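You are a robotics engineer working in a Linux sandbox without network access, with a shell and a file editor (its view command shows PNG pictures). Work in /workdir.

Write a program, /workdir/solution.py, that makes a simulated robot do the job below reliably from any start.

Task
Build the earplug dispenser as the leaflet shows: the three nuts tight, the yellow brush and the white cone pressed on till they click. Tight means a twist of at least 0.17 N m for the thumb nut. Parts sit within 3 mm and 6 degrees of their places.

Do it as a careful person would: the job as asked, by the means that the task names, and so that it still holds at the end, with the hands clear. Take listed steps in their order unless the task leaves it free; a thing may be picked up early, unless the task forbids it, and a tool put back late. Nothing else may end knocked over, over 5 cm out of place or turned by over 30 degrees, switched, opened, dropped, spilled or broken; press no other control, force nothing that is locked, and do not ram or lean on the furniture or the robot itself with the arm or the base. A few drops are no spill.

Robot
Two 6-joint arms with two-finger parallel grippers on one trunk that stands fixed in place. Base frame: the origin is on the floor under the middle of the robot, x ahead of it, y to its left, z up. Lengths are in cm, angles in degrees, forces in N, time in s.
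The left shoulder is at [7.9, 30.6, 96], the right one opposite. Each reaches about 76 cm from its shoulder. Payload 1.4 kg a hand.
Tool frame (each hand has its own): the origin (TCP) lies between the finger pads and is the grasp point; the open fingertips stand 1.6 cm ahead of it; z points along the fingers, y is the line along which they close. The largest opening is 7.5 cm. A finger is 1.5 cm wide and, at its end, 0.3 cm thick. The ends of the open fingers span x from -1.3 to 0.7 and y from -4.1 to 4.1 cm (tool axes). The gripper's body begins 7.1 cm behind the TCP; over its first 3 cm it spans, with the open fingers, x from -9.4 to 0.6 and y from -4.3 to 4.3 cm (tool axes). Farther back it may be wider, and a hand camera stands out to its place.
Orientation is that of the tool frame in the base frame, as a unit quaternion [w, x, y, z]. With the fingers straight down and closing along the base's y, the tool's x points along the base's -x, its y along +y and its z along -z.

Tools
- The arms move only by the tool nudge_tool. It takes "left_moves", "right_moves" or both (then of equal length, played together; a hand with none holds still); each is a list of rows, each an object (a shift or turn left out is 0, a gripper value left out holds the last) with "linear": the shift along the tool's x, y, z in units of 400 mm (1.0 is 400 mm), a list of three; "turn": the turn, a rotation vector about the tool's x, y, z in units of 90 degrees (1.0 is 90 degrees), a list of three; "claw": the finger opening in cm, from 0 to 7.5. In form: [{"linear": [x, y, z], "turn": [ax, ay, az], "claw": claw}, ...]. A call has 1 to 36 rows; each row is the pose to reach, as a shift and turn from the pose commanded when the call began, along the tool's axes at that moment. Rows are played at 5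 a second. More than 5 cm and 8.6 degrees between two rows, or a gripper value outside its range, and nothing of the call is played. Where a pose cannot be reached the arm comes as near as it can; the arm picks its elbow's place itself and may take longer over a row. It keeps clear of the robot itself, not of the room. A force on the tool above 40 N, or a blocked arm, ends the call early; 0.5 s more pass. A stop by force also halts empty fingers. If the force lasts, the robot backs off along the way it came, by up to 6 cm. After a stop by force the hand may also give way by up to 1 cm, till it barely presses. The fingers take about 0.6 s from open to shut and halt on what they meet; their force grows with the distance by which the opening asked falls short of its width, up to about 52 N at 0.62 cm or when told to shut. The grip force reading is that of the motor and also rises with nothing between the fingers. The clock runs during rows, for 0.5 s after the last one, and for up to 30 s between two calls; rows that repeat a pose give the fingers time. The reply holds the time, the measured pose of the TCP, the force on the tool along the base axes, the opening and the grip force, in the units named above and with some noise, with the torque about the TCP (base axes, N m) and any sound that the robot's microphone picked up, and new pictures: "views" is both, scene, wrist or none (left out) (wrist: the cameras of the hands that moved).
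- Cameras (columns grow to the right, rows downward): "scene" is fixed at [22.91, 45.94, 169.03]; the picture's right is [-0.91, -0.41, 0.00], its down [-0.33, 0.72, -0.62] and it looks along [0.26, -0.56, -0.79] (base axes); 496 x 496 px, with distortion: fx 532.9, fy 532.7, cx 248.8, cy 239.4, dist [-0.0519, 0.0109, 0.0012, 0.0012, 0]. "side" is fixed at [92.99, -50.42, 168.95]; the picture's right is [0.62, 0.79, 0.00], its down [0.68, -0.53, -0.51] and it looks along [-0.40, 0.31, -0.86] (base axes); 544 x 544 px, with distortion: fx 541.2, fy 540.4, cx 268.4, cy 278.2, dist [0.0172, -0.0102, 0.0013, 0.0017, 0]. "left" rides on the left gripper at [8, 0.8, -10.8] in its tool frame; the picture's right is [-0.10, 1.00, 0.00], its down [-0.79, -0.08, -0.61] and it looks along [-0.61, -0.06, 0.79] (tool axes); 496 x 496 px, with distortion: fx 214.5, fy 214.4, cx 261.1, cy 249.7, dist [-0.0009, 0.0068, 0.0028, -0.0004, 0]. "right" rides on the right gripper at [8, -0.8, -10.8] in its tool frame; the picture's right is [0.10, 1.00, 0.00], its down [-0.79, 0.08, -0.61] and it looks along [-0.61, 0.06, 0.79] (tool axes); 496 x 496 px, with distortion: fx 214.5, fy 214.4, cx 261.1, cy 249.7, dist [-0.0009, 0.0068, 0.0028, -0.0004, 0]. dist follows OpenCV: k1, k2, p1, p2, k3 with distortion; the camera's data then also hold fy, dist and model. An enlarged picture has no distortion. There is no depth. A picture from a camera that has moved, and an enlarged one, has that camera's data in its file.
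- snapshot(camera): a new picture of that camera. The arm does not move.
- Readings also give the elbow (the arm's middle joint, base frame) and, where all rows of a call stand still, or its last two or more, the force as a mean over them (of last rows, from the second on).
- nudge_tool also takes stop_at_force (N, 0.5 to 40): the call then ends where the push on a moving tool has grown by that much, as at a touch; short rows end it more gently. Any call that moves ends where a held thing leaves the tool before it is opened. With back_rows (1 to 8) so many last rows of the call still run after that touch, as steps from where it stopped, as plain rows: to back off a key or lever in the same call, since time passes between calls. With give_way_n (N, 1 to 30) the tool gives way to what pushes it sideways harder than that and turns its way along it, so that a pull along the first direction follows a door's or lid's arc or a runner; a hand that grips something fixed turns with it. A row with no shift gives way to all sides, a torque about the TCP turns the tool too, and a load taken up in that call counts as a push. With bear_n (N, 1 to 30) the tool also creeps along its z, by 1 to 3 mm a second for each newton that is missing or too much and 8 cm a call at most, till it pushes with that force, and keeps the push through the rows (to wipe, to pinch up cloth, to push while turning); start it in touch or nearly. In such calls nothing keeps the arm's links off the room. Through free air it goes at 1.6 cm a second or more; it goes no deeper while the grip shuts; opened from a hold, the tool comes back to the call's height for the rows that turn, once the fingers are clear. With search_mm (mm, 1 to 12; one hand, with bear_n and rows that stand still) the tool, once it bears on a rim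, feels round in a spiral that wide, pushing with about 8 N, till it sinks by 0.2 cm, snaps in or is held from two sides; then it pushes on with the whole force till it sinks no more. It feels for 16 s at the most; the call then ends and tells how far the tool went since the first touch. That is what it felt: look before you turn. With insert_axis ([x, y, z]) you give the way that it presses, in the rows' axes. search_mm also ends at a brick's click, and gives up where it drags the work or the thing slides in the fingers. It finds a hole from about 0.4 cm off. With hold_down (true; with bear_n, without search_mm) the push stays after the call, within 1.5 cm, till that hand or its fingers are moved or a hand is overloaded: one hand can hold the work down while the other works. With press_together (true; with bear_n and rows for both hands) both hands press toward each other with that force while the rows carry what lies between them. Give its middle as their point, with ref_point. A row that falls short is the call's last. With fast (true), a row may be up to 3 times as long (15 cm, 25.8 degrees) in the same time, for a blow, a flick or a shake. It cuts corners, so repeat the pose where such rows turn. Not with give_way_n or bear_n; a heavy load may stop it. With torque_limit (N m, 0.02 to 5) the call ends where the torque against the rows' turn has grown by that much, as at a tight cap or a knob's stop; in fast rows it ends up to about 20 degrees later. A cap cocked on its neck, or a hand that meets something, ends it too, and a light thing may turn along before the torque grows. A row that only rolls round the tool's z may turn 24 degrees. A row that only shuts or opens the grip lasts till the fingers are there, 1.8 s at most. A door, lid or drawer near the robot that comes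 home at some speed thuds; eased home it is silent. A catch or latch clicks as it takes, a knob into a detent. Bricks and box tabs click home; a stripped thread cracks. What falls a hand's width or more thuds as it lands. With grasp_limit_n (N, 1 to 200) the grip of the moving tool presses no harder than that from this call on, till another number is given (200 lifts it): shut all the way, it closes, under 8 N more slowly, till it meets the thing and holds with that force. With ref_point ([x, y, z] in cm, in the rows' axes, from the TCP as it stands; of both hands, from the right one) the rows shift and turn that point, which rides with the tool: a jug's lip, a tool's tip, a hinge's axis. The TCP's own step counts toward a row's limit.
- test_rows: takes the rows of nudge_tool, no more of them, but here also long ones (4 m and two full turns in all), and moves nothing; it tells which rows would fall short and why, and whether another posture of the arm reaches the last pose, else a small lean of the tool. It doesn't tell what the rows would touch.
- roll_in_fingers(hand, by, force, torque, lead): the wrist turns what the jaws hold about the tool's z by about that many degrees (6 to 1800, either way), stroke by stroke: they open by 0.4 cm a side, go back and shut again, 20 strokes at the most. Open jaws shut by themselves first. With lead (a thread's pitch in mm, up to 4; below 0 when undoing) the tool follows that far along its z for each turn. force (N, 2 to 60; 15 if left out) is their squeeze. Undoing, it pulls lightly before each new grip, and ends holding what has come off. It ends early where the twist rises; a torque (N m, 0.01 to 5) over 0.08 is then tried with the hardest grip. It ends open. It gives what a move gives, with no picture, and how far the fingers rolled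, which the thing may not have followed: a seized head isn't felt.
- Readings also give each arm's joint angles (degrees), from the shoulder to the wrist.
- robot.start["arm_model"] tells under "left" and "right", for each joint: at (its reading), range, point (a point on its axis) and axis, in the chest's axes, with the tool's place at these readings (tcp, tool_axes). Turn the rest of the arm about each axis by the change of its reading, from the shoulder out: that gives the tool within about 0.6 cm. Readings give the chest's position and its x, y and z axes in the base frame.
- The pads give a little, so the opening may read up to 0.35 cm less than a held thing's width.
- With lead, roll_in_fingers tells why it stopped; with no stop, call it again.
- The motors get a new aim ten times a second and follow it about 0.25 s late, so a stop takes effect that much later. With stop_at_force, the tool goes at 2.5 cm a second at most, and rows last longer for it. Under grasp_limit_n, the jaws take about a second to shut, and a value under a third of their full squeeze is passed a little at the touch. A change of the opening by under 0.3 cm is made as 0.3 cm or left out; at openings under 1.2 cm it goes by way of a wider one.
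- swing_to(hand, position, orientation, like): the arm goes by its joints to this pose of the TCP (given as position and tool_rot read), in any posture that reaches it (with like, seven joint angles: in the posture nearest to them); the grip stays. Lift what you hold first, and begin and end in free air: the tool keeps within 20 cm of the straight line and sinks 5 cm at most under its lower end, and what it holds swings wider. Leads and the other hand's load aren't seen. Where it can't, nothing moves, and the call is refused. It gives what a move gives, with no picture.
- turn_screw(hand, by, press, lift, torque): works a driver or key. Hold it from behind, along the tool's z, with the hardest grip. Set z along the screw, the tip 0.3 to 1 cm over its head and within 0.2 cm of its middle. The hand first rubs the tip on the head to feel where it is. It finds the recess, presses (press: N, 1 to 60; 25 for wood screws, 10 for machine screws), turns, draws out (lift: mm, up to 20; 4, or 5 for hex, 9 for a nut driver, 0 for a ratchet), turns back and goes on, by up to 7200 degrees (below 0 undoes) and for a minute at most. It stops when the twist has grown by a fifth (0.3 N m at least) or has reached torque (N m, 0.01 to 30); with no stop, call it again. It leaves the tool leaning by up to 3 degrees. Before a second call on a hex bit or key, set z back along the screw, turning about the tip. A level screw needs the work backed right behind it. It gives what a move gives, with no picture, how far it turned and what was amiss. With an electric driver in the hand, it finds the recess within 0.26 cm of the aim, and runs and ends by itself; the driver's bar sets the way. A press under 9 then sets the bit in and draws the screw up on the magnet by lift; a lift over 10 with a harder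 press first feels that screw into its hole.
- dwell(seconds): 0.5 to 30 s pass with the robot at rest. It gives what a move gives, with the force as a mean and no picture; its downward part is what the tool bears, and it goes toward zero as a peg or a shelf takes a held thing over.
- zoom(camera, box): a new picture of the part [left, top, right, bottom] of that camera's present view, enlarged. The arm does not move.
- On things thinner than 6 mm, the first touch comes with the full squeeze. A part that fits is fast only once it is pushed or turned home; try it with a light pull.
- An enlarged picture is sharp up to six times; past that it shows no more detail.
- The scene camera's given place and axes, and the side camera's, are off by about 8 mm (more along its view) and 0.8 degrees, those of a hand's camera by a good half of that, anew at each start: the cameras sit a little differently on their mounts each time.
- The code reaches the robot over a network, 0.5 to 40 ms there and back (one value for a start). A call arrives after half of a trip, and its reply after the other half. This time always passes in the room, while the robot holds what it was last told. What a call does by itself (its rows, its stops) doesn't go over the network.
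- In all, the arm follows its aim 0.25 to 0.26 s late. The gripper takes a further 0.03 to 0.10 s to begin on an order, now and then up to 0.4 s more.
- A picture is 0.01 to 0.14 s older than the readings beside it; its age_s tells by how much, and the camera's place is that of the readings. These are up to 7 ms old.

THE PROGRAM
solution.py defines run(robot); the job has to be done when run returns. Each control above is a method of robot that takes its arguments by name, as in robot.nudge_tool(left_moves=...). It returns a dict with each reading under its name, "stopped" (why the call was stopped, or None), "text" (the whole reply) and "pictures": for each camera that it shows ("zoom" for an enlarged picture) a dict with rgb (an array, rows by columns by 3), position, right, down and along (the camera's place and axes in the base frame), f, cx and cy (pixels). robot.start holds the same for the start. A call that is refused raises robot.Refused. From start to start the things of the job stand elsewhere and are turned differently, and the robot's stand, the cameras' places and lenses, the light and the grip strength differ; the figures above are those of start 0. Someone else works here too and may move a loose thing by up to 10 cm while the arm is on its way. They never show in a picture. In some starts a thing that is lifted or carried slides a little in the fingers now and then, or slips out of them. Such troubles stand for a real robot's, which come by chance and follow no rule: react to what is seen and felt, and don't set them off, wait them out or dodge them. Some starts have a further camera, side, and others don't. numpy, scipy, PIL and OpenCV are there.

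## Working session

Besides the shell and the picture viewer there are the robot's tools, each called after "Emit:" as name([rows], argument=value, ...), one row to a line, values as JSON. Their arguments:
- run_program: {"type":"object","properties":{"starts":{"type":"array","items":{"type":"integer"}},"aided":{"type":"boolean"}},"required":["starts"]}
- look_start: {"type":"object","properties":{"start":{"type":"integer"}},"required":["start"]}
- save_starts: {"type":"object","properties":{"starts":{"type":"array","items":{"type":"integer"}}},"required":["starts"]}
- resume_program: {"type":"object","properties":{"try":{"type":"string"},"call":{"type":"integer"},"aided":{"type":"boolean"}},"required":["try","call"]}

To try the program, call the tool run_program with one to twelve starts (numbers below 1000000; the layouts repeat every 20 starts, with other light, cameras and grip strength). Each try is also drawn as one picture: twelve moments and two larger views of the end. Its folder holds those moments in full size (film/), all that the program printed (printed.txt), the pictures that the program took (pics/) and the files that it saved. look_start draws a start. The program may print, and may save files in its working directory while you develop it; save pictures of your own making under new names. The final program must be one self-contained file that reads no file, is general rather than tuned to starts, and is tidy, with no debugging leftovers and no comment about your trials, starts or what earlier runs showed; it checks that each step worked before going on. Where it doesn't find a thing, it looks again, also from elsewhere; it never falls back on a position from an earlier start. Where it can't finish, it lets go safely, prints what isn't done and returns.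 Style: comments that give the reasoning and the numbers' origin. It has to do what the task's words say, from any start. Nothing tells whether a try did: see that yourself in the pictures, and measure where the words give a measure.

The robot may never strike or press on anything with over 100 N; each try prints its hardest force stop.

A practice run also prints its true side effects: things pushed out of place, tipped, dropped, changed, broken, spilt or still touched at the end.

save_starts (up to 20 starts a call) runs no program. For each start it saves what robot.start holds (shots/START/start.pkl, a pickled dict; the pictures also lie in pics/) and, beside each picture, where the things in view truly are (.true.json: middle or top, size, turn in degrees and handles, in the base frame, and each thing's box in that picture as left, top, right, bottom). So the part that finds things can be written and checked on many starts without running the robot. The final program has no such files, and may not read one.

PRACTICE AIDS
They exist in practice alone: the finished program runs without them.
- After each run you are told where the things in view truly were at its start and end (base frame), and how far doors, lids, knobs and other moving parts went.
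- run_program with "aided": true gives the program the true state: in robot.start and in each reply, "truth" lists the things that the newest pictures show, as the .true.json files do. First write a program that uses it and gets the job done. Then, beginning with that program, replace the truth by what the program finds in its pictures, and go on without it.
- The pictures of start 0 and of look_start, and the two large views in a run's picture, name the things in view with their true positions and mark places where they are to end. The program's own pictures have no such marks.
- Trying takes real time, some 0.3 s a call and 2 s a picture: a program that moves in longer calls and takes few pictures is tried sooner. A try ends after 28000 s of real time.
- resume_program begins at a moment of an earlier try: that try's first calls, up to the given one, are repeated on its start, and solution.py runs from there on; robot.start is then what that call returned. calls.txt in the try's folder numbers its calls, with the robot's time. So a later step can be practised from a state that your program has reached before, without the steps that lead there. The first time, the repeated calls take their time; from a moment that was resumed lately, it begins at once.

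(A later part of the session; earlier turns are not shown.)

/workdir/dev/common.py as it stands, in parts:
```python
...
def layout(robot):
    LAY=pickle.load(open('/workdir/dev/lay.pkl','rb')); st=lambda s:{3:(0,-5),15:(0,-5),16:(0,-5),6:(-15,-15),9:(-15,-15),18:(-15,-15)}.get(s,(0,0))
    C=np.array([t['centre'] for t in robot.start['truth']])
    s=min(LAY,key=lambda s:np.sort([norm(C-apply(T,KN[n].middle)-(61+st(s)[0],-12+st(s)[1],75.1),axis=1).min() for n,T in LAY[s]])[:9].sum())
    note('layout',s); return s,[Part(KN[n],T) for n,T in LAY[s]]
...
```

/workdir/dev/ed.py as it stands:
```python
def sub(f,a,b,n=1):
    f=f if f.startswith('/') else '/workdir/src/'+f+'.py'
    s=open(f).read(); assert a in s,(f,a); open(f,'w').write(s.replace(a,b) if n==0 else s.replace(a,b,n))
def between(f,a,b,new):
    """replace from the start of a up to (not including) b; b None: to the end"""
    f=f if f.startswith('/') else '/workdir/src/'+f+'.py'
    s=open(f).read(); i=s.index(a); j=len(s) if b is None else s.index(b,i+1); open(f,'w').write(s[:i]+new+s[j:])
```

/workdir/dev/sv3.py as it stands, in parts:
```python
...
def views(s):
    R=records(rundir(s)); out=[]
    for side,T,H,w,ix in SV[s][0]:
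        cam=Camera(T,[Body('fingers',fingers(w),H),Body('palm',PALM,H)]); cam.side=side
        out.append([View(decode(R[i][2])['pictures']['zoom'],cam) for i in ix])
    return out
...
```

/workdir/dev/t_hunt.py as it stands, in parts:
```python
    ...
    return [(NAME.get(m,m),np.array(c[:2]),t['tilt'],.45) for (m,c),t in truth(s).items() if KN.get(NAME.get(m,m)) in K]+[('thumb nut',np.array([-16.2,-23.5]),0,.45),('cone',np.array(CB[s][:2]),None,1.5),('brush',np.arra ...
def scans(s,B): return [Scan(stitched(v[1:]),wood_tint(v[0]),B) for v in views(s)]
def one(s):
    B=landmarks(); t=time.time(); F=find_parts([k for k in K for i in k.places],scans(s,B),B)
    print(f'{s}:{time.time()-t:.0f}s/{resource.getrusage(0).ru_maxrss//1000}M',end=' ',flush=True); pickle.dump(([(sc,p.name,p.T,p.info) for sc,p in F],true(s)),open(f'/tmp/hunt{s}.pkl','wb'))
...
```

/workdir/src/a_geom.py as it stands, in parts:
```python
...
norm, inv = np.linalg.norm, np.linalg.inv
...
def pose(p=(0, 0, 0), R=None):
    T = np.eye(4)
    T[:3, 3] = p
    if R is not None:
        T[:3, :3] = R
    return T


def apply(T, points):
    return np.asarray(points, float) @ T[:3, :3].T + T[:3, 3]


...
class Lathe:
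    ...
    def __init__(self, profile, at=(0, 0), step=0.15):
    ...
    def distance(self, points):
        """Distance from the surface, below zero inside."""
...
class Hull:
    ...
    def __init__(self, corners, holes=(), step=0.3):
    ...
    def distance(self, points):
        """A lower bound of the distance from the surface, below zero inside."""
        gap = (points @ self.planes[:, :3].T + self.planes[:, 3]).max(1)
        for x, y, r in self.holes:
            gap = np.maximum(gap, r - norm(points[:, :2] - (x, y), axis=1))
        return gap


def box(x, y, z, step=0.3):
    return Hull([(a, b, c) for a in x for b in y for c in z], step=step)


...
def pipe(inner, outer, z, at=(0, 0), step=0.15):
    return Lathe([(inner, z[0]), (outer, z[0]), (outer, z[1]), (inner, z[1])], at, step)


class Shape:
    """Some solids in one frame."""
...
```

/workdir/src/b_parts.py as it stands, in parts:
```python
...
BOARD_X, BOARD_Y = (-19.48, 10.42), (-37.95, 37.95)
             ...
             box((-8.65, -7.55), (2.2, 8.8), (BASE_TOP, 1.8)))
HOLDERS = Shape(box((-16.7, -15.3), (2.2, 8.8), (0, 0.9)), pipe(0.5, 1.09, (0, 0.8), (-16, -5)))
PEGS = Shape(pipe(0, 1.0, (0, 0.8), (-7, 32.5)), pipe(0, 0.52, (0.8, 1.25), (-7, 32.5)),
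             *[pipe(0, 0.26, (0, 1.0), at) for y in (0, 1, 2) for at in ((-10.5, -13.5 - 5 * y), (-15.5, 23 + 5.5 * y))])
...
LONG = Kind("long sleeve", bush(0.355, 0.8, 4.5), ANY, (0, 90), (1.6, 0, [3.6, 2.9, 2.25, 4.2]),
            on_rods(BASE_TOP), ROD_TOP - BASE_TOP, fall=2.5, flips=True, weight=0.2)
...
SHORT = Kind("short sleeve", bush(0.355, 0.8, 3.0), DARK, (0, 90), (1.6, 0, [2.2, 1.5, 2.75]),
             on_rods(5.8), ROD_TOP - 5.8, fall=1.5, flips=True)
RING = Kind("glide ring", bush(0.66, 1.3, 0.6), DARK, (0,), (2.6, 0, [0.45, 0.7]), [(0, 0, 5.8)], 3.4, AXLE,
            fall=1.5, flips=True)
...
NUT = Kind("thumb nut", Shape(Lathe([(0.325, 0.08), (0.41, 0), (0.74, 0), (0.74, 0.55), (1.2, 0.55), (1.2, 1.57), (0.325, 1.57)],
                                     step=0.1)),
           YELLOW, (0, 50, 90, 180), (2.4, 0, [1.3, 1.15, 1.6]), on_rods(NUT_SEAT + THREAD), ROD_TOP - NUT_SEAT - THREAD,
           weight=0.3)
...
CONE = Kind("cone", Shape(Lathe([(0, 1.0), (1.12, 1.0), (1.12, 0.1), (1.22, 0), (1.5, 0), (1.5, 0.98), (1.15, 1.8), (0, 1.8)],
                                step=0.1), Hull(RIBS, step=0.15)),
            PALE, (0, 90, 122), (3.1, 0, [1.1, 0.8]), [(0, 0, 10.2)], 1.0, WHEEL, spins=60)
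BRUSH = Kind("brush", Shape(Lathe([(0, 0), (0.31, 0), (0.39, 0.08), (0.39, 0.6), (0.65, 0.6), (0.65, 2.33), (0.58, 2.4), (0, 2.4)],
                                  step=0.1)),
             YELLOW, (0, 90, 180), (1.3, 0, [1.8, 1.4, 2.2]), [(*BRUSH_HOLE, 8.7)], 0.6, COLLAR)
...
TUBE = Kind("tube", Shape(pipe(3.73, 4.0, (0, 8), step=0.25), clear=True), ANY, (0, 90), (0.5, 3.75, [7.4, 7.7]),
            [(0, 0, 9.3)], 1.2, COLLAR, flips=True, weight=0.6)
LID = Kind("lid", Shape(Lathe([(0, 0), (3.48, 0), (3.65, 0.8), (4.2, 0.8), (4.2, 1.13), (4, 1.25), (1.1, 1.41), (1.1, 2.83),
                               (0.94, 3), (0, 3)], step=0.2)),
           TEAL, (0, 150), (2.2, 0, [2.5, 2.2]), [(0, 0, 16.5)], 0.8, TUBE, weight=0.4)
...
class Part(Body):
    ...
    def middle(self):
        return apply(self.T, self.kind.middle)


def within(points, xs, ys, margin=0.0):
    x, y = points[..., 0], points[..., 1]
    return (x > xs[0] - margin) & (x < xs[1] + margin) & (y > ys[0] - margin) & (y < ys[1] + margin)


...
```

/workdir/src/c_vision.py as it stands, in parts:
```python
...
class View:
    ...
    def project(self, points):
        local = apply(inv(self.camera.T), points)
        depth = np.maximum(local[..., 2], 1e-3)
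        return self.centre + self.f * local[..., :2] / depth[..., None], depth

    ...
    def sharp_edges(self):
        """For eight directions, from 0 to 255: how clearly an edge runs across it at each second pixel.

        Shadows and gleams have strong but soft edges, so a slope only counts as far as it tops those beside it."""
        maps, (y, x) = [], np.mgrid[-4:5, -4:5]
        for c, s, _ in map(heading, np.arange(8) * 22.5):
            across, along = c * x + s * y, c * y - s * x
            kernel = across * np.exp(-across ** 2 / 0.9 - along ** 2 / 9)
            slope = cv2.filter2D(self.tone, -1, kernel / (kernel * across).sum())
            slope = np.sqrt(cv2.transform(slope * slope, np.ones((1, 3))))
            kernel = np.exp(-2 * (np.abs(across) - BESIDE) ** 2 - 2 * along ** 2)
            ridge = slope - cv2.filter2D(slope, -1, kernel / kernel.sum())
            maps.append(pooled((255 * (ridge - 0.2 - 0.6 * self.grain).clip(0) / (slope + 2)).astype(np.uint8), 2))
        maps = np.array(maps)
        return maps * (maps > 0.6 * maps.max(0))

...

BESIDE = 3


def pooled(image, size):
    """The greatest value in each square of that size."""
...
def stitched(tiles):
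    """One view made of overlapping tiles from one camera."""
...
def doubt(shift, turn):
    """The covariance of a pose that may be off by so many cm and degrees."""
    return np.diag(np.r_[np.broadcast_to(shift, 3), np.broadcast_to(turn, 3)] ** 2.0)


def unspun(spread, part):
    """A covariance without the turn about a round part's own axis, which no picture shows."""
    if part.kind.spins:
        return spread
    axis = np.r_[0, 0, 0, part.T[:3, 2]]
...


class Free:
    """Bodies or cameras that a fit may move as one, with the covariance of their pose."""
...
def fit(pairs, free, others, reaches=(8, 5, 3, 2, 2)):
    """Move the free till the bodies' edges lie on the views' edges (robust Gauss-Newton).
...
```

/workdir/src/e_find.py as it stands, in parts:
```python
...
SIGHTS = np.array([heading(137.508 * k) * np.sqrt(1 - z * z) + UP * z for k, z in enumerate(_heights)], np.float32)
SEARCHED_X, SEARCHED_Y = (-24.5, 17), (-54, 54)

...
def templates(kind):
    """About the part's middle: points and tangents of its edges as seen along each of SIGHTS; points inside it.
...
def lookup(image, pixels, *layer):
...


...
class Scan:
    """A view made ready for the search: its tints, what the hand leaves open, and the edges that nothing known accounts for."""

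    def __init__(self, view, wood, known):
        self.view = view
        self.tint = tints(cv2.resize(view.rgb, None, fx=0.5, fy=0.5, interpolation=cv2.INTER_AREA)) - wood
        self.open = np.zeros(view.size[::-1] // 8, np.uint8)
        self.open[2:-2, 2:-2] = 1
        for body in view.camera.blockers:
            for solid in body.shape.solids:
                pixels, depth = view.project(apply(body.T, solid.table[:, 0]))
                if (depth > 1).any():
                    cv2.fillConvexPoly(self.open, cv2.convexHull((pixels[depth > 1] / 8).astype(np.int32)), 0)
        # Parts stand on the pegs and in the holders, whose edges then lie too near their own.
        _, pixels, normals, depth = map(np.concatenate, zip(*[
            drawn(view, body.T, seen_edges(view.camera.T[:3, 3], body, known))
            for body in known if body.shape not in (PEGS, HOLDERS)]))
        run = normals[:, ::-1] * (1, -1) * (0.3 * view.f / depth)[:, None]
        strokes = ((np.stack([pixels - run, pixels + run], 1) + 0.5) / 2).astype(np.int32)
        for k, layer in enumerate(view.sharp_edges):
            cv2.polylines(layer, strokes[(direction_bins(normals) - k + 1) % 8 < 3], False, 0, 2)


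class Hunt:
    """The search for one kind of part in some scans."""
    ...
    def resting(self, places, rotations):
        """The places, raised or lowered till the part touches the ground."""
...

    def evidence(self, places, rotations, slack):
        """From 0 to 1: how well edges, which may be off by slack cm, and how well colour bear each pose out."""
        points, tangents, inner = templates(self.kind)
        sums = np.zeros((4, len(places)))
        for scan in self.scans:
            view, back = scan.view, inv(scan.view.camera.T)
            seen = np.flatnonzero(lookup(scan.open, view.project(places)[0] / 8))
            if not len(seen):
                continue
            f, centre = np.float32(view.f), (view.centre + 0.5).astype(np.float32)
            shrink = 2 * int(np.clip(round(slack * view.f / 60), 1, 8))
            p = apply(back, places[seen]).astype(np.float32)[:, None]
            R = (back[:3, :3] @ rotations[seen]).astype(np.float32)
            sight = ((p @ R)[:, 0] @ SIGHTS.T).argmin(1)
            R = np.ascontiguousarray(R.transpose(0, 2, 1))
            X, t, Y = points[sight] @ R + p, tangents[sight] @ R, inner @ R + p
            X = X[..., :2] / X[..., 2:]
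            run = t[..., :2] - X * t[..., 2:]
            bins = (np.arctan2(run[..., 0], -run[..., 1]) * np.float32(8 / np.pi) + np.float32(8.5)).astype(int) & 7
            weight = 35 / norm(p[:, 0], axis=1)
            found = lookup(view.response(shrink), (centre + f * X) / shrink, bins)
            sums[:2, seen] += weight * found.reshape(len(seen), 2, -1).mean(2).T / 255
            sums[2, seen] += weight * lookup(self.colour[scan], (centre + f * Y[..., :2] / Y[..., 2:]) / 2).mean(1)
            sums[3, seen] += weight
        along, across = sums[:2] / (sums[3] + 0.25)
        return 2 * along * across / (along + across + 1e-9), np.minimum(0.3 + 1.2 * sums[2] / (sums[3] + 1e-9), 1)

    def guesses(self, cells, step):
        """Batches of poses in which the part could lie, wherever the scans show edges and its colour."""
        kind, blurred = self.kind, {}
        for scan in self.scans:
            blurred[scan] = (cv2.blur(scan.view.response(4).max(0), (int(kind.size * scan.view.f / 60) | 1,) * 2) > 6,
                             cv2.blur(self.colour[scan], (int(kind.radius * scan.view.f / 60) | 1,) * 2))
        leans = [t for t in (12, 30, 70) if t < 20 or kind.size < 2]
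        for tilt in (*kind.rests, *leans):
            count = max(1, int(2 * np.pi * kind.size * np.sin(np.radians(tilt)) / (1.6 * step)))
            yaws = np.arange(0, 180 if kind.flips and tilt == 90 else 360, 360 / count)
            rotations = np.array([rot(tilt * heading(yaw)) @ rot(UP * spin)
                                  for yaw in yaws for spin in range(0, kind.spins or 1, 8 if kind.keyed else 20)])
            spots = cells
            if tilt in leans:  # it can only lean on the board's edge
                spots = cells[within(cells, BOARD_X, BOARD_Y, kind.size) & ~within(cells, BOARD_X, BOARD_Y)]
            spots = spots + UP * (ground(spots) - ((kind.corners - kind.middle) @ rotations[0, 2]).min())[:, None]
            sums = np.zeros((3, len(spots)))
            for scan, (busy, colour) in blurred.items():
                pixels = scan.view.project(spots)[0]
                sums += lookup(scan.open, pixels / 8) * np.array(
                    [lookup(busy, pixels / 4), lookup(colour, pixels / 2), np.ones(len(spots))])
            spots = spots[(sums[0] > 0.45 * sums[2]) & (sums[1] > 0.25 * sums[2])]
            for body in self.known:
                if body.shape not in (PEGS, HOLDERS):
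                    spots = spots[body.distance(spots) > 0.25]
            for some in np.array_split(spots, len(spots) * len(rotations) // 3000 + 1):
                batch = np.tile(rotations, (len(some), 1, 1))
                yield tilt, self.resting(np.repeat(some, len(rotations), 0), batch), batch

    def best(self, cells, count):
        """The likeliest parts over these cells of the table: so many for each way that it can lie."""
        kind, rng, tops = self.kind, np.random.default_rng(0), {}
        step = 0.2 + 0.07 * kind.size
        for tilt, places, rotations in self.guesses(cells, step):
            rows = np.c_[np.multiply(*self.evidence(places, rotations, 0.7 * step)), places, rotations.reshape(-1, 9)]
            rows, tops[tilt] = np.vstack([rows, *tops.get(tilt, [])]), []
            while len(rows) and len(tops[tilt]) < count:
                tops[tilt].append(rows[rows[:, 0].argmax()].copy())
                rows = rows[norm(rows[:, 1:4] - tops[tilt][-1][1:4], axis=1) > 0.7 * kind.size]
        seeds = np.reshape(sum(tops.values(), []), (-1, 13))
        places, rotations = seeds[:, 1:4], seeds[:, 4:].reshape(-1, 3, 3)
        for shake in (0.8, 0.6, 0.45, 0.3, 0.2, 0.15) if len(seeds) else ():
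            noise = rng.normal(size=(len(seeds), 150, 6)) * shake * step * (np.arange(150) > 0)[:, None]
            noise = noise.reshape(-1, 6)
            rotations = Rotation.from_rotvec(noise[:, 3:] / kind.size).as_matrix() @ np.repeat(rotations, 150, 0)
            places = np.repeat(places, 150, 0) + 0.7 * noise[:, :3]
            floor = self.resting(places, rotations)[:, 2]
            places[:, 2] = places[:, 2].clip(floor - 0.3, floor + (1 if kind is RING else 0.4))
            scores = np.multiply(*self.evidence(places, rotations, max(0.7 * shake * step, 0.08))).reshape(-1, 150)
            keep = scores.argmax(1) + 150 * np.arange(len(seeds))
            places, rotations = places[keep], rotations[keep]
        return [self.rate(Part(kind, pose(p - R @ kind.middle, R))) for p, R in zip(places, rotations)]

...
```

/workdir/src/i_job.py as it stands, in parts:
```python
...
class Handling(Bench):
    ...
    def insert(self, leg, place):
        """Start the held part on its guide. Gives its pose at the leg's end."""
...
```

View /tmp/a.png

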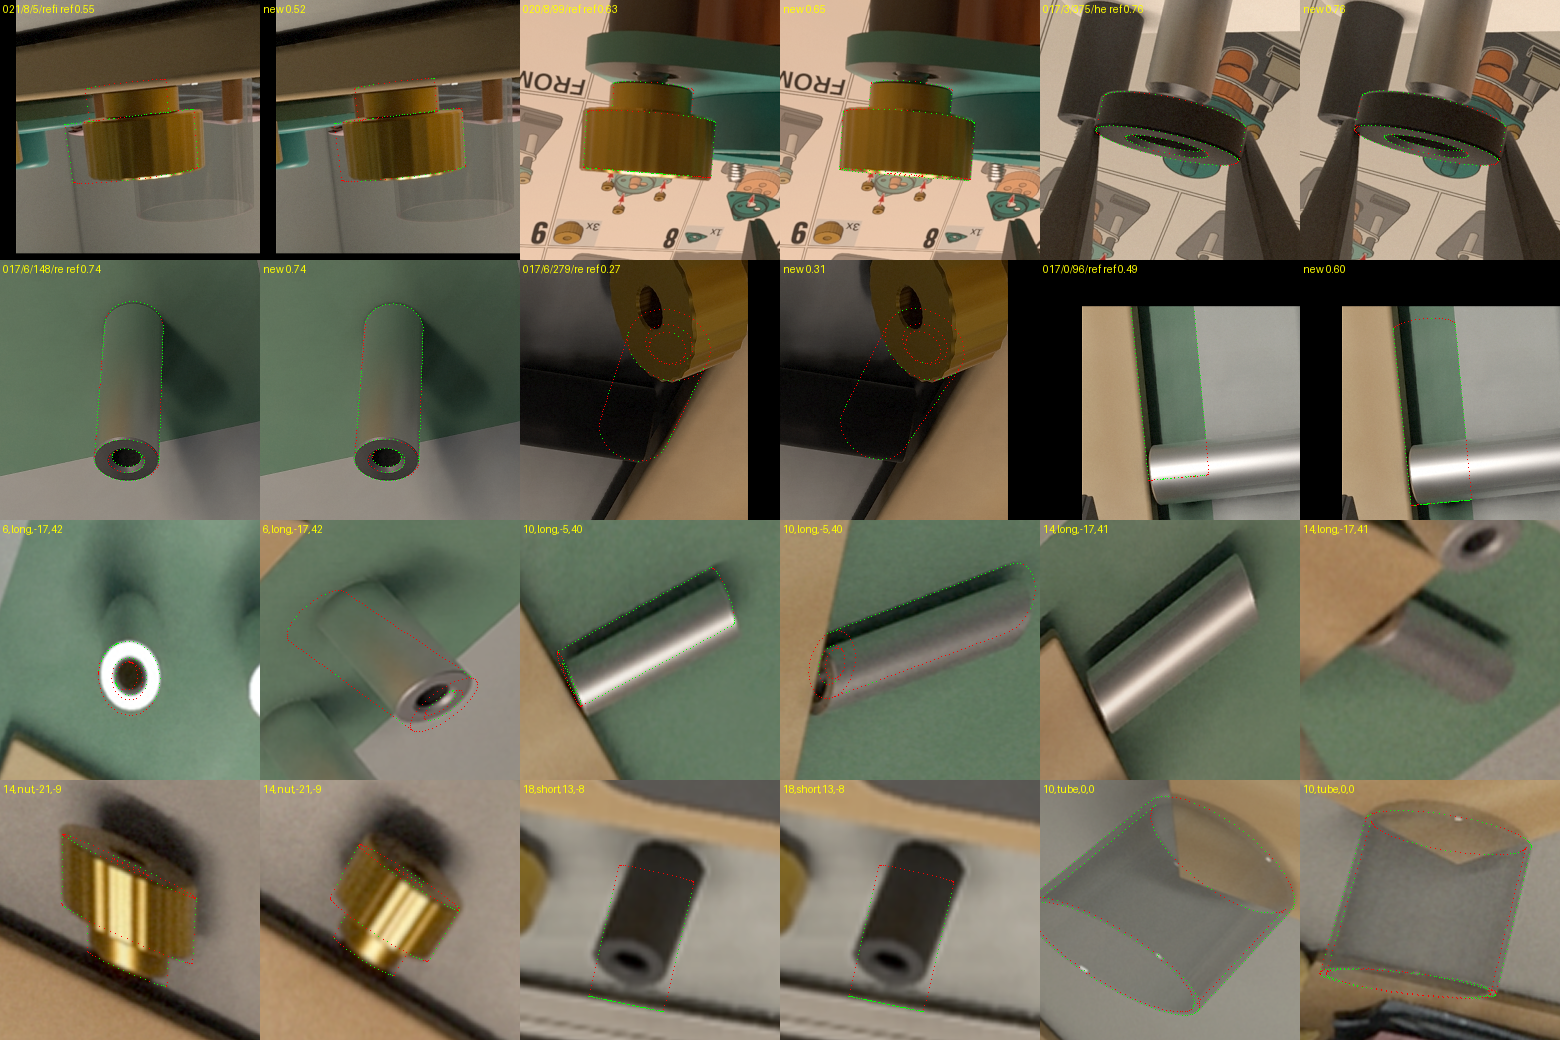

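```bash
cd /workdir && cat > /tmp/e.py <<'EOF'
import sys; sys.path.insert(0,'/workdir/dev')
from ed import *
sub('c_vision','BESIDE = 3\n\n\n','')
sub('c_vision','np.abs(across) - BESIDE','np.abs(across) - 3')
sub('b_parts','''HOLDERS = Shape(box((-16.7, -15.3), (2.2, 8.8), (0, 0.9)), pipe(0.5, 1.09, (0, 0.8), (-16, -5)))
PEGS = Shape(pipe(0, 1.0, (0, 0.8), (-7, 32.5)), pipe(0, 0.52, (0.8, 1.25), (-7, 32.5)),''','''HOLDERS = Shape(box((-16.7, -15.3), (2.2, 8.8), (0, 0.9)))
PEGS = Shape(pipe(0, 1.0, (0, 0.8), (-7, 32.5)), pipe(0, 0.52, (0.8, 1.25), (-7, 32.5)), pipe(0.5, 1.09, (0, 0.8), (-16, -5)),''')
sub('e_find','SEARCHED_X, SEARCHED_Y = (-24.5, 17), (-54, 54)','SEARCHED_X, SEARCHED_Y = (-24.5, 16), (-56, 56)')
sub('e_find','''        # Parts stand on the pegs and in the holders, whose edges then lie too near their own.''','''        # Parts stand on the pegs, whose edges then lie too near their own.''')
sub('e_find','body.shape not in (PEGS, HOLDERS)','body.shape is not PEGS',0)
sub('e_find','''    def __init__(self, view, wood, known):
        self.view = view
''','''    def __init__(self, view, distance, wood, known):
        self.view, self.scale = view, view.f / distance  # pixels for a cm
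''')
sub('e_find','round(slack * view.f / 60)','round(slack * scan.scale / 1.7)')
sub('e_find','weight = 35 / norm(p[:, 0], axis=1)','weight = np.minimum(f / 15 / norm(p[:, 0], axis=1), 1.5) ** 2')
sub('e_find','scan.view.f / 60','scan.scale / 1.7',0)
between('e_find','    def best(self',None,'''    def shaken(self, rows, step, leaning):
        """Places, rotations and scores of the best poses near some guesses."""
        kind, rng = self.kind, np.random.default_rng(0)
        places, rotations = rows[:, 1:4], rows[:, 4:].reshape(-1, 3, 3)
        for shake in step * np.array([0.8, 0.6, 0.45, 0.3, 0.2, 0.15]):
            noise = (rng.normal(size=(len(rows), 150, 6)) * shake * (np.arange(150) > 0)[:, None]).reshape(-1, 6)
            noise[:, 3:5] *= 1 if leaning else 0.1
            rotations = Rotation.from_rotvec(noise[:, 3:] / kind.size).as_matrix() @ np.repeat(rotations, 150, 0)
            places = np.repeat(places, 150, 0) + 0.7 * noise[:, :3]
            floor = self.resting(places, rotations)[:, 2]
            places[:, 2] = places[:, 2].clip(floor - 0.2, floor + (1 if kind is RING else 0.25))
            scores = np.multiply(*self.evidence(places, rotations, max(0.7 * shake, 0.08)))
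            if leaning:
                corners = (kind.corners - kind.middle) @ rotations.transpose(0, 2, 1) + places[:, None]
                scores *= within(corners, BOARD_X, BOARD_Y, 0.3).any(1)
            keep = scores.reshape(-1, 150).argmax(1) + 150 * np.arange(len(rows))
            places, rotations = places[keep], rotations[keep]
        return zip(places, rotations, scores[keep])

    def best(self, cells, count):
        """The likeliest parts over these cells of the table, with their scores."""
        kind, tops = self.kind, {}
        step = 0.2 + 0.07 * kind.size
        for tilt, places, rotations in self.guesses(cells, step):
            rows = np.c_[np.multiply(*self.evidence(places, rotations, 0.7 * step)), places, rotations.reshape(-1, 9)]
            rows, tops[tilt] = np.vstack([rows, *tops.get(tilt, [])]), []
            while len(rows) and len(tops[tilt]) < 2 * count:
                tops[tilt].append(rows[rows[:, 0].argmax()].copy())
                # A second guess close by is kept, as the first may have gone for the part's shadow.
                gaps = norm(rows[:, None, 1:4] - np.array(tops[tilt])[:, 1:4], axis=2)
                rows = rows[(gaps.min(1) > 1.2 * step) & ((gaps < 1.5 * kind.size).sum(1) < 2)]
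        found = [guess for tilt, rows in tops.items() if rows
                 for guess in self.shaken(np.array(rows), step, tilt not in kind.rests)]
        found.sort(key=lambda guess: -guess[2])
        return [self.rate(Part(kind, pose(p - R @ kind.middle, R))) for p, R, score in found[:5 * count] if score > 0.08]

    def rate(self, part):
        """Fit a part to the views. Gives its score and the part."""
        pairs = [(scan.view, part) for scan in self.scans if lookup(scan.open, scan.view.project(part.middle)[0] / 8)]
        near = [body for body in self.known if body.distance(part.middle[None])[0] < 3]
        spread = unspun(doubt((0.15, 0.15, 0.08), 4 / part.kind.size), part)
        share = fit(pairs, Free([part], spread, pose(part.middle)), near, (3, 2, 2))
        edges, colour = self.evidence(part.middle[None], part.T[None, :3, :3], 0.08)
        part.info = (share, edges[0], colour[0], len(pairs))
        return np.sqrt(share * edges[0]) * colour[0], part


def overlap(a, b):
    return (norm(a.middle - b.middle) < max(1.3, 1.5 * min(a.kind.radius, b.kind.radius))
            or any(y.distance(apply(x.T, templates(x.kind)[2] + x.kind.middle)).min() < -0.1 for x, y in ((a, b), (b, a))))


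def distinct(offers):
    """Scores and parts, best first, without those that overlap a better one."""
    kept = []
    for score, part in sorted(offers, key=lambda offer: -offer[0]):
        if not any(overlap(part, other) for _, other in kept):
            kept.append((score, part))
    return kept


def find_parts(kinds, scans, known, near=np.zeros(3), radius=np.inf):
    """Scores and parts of these kinds, best first. What is certain is known in the hunt for the next kind."""
    offers = []
    for kind in kinds:
        step = 0.2 + 0.07 * kind.size
        cells = np.stack(np.meshgrid(np.arange(*SEARCHED_X, step), np.arange(*SEARCHED_Y, step), 0), -1).reshape(-1, 3)
        hunt = Hunt(kind, scans, known + [part for score, part in offers if score > CERTAIN])
        offers = distinct(offers + hunt.best(cells[norm(cells[:, :2] - near[:2], axis=1) < radius], len(kind.places) + 3))
    return offers
''')
sub('e_find','SEARCHED_X, SEARCHED_Y =','''LIKELY, CERTAIN = 0.28, 0.42  # scores; shadows and stray edges seldom reach the first
SEARCHED_X, SEARCHED_Y =''')
sub('/workdir/dev/t_hunt.py','Scan(stitched(v[1:]),wood','Scan(stitched(v[1:]),35,wood')
sub('/workdir/dev/t_hunt.py','[k for k in K for i in k.places],','[LID,NUT,SHORT,BRUSH,CONE,LONG,TUBE],')
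EOF
python /tmp/e.py; cd dev; (timeout 1200 python t_hunt.py > /tmp/hunt.txt 2>&1 &) ; sleep 570; cat /tmp/hunt.txt
```

```text
0:61s/386M 1:63s/388M 2:59s/388M 3:61s/388M 4:57s/406M 5:57s/409M 6:49s/425M 7:58s/386M 8:63s/420M 9:58s/402M 10:59s/396M 11:63s/397M 12:62s/389M 13:61s/388M 14:59s/389M 15:58s/391M 16:51s/389M 17:52s/389M 18:45s/442M 
```

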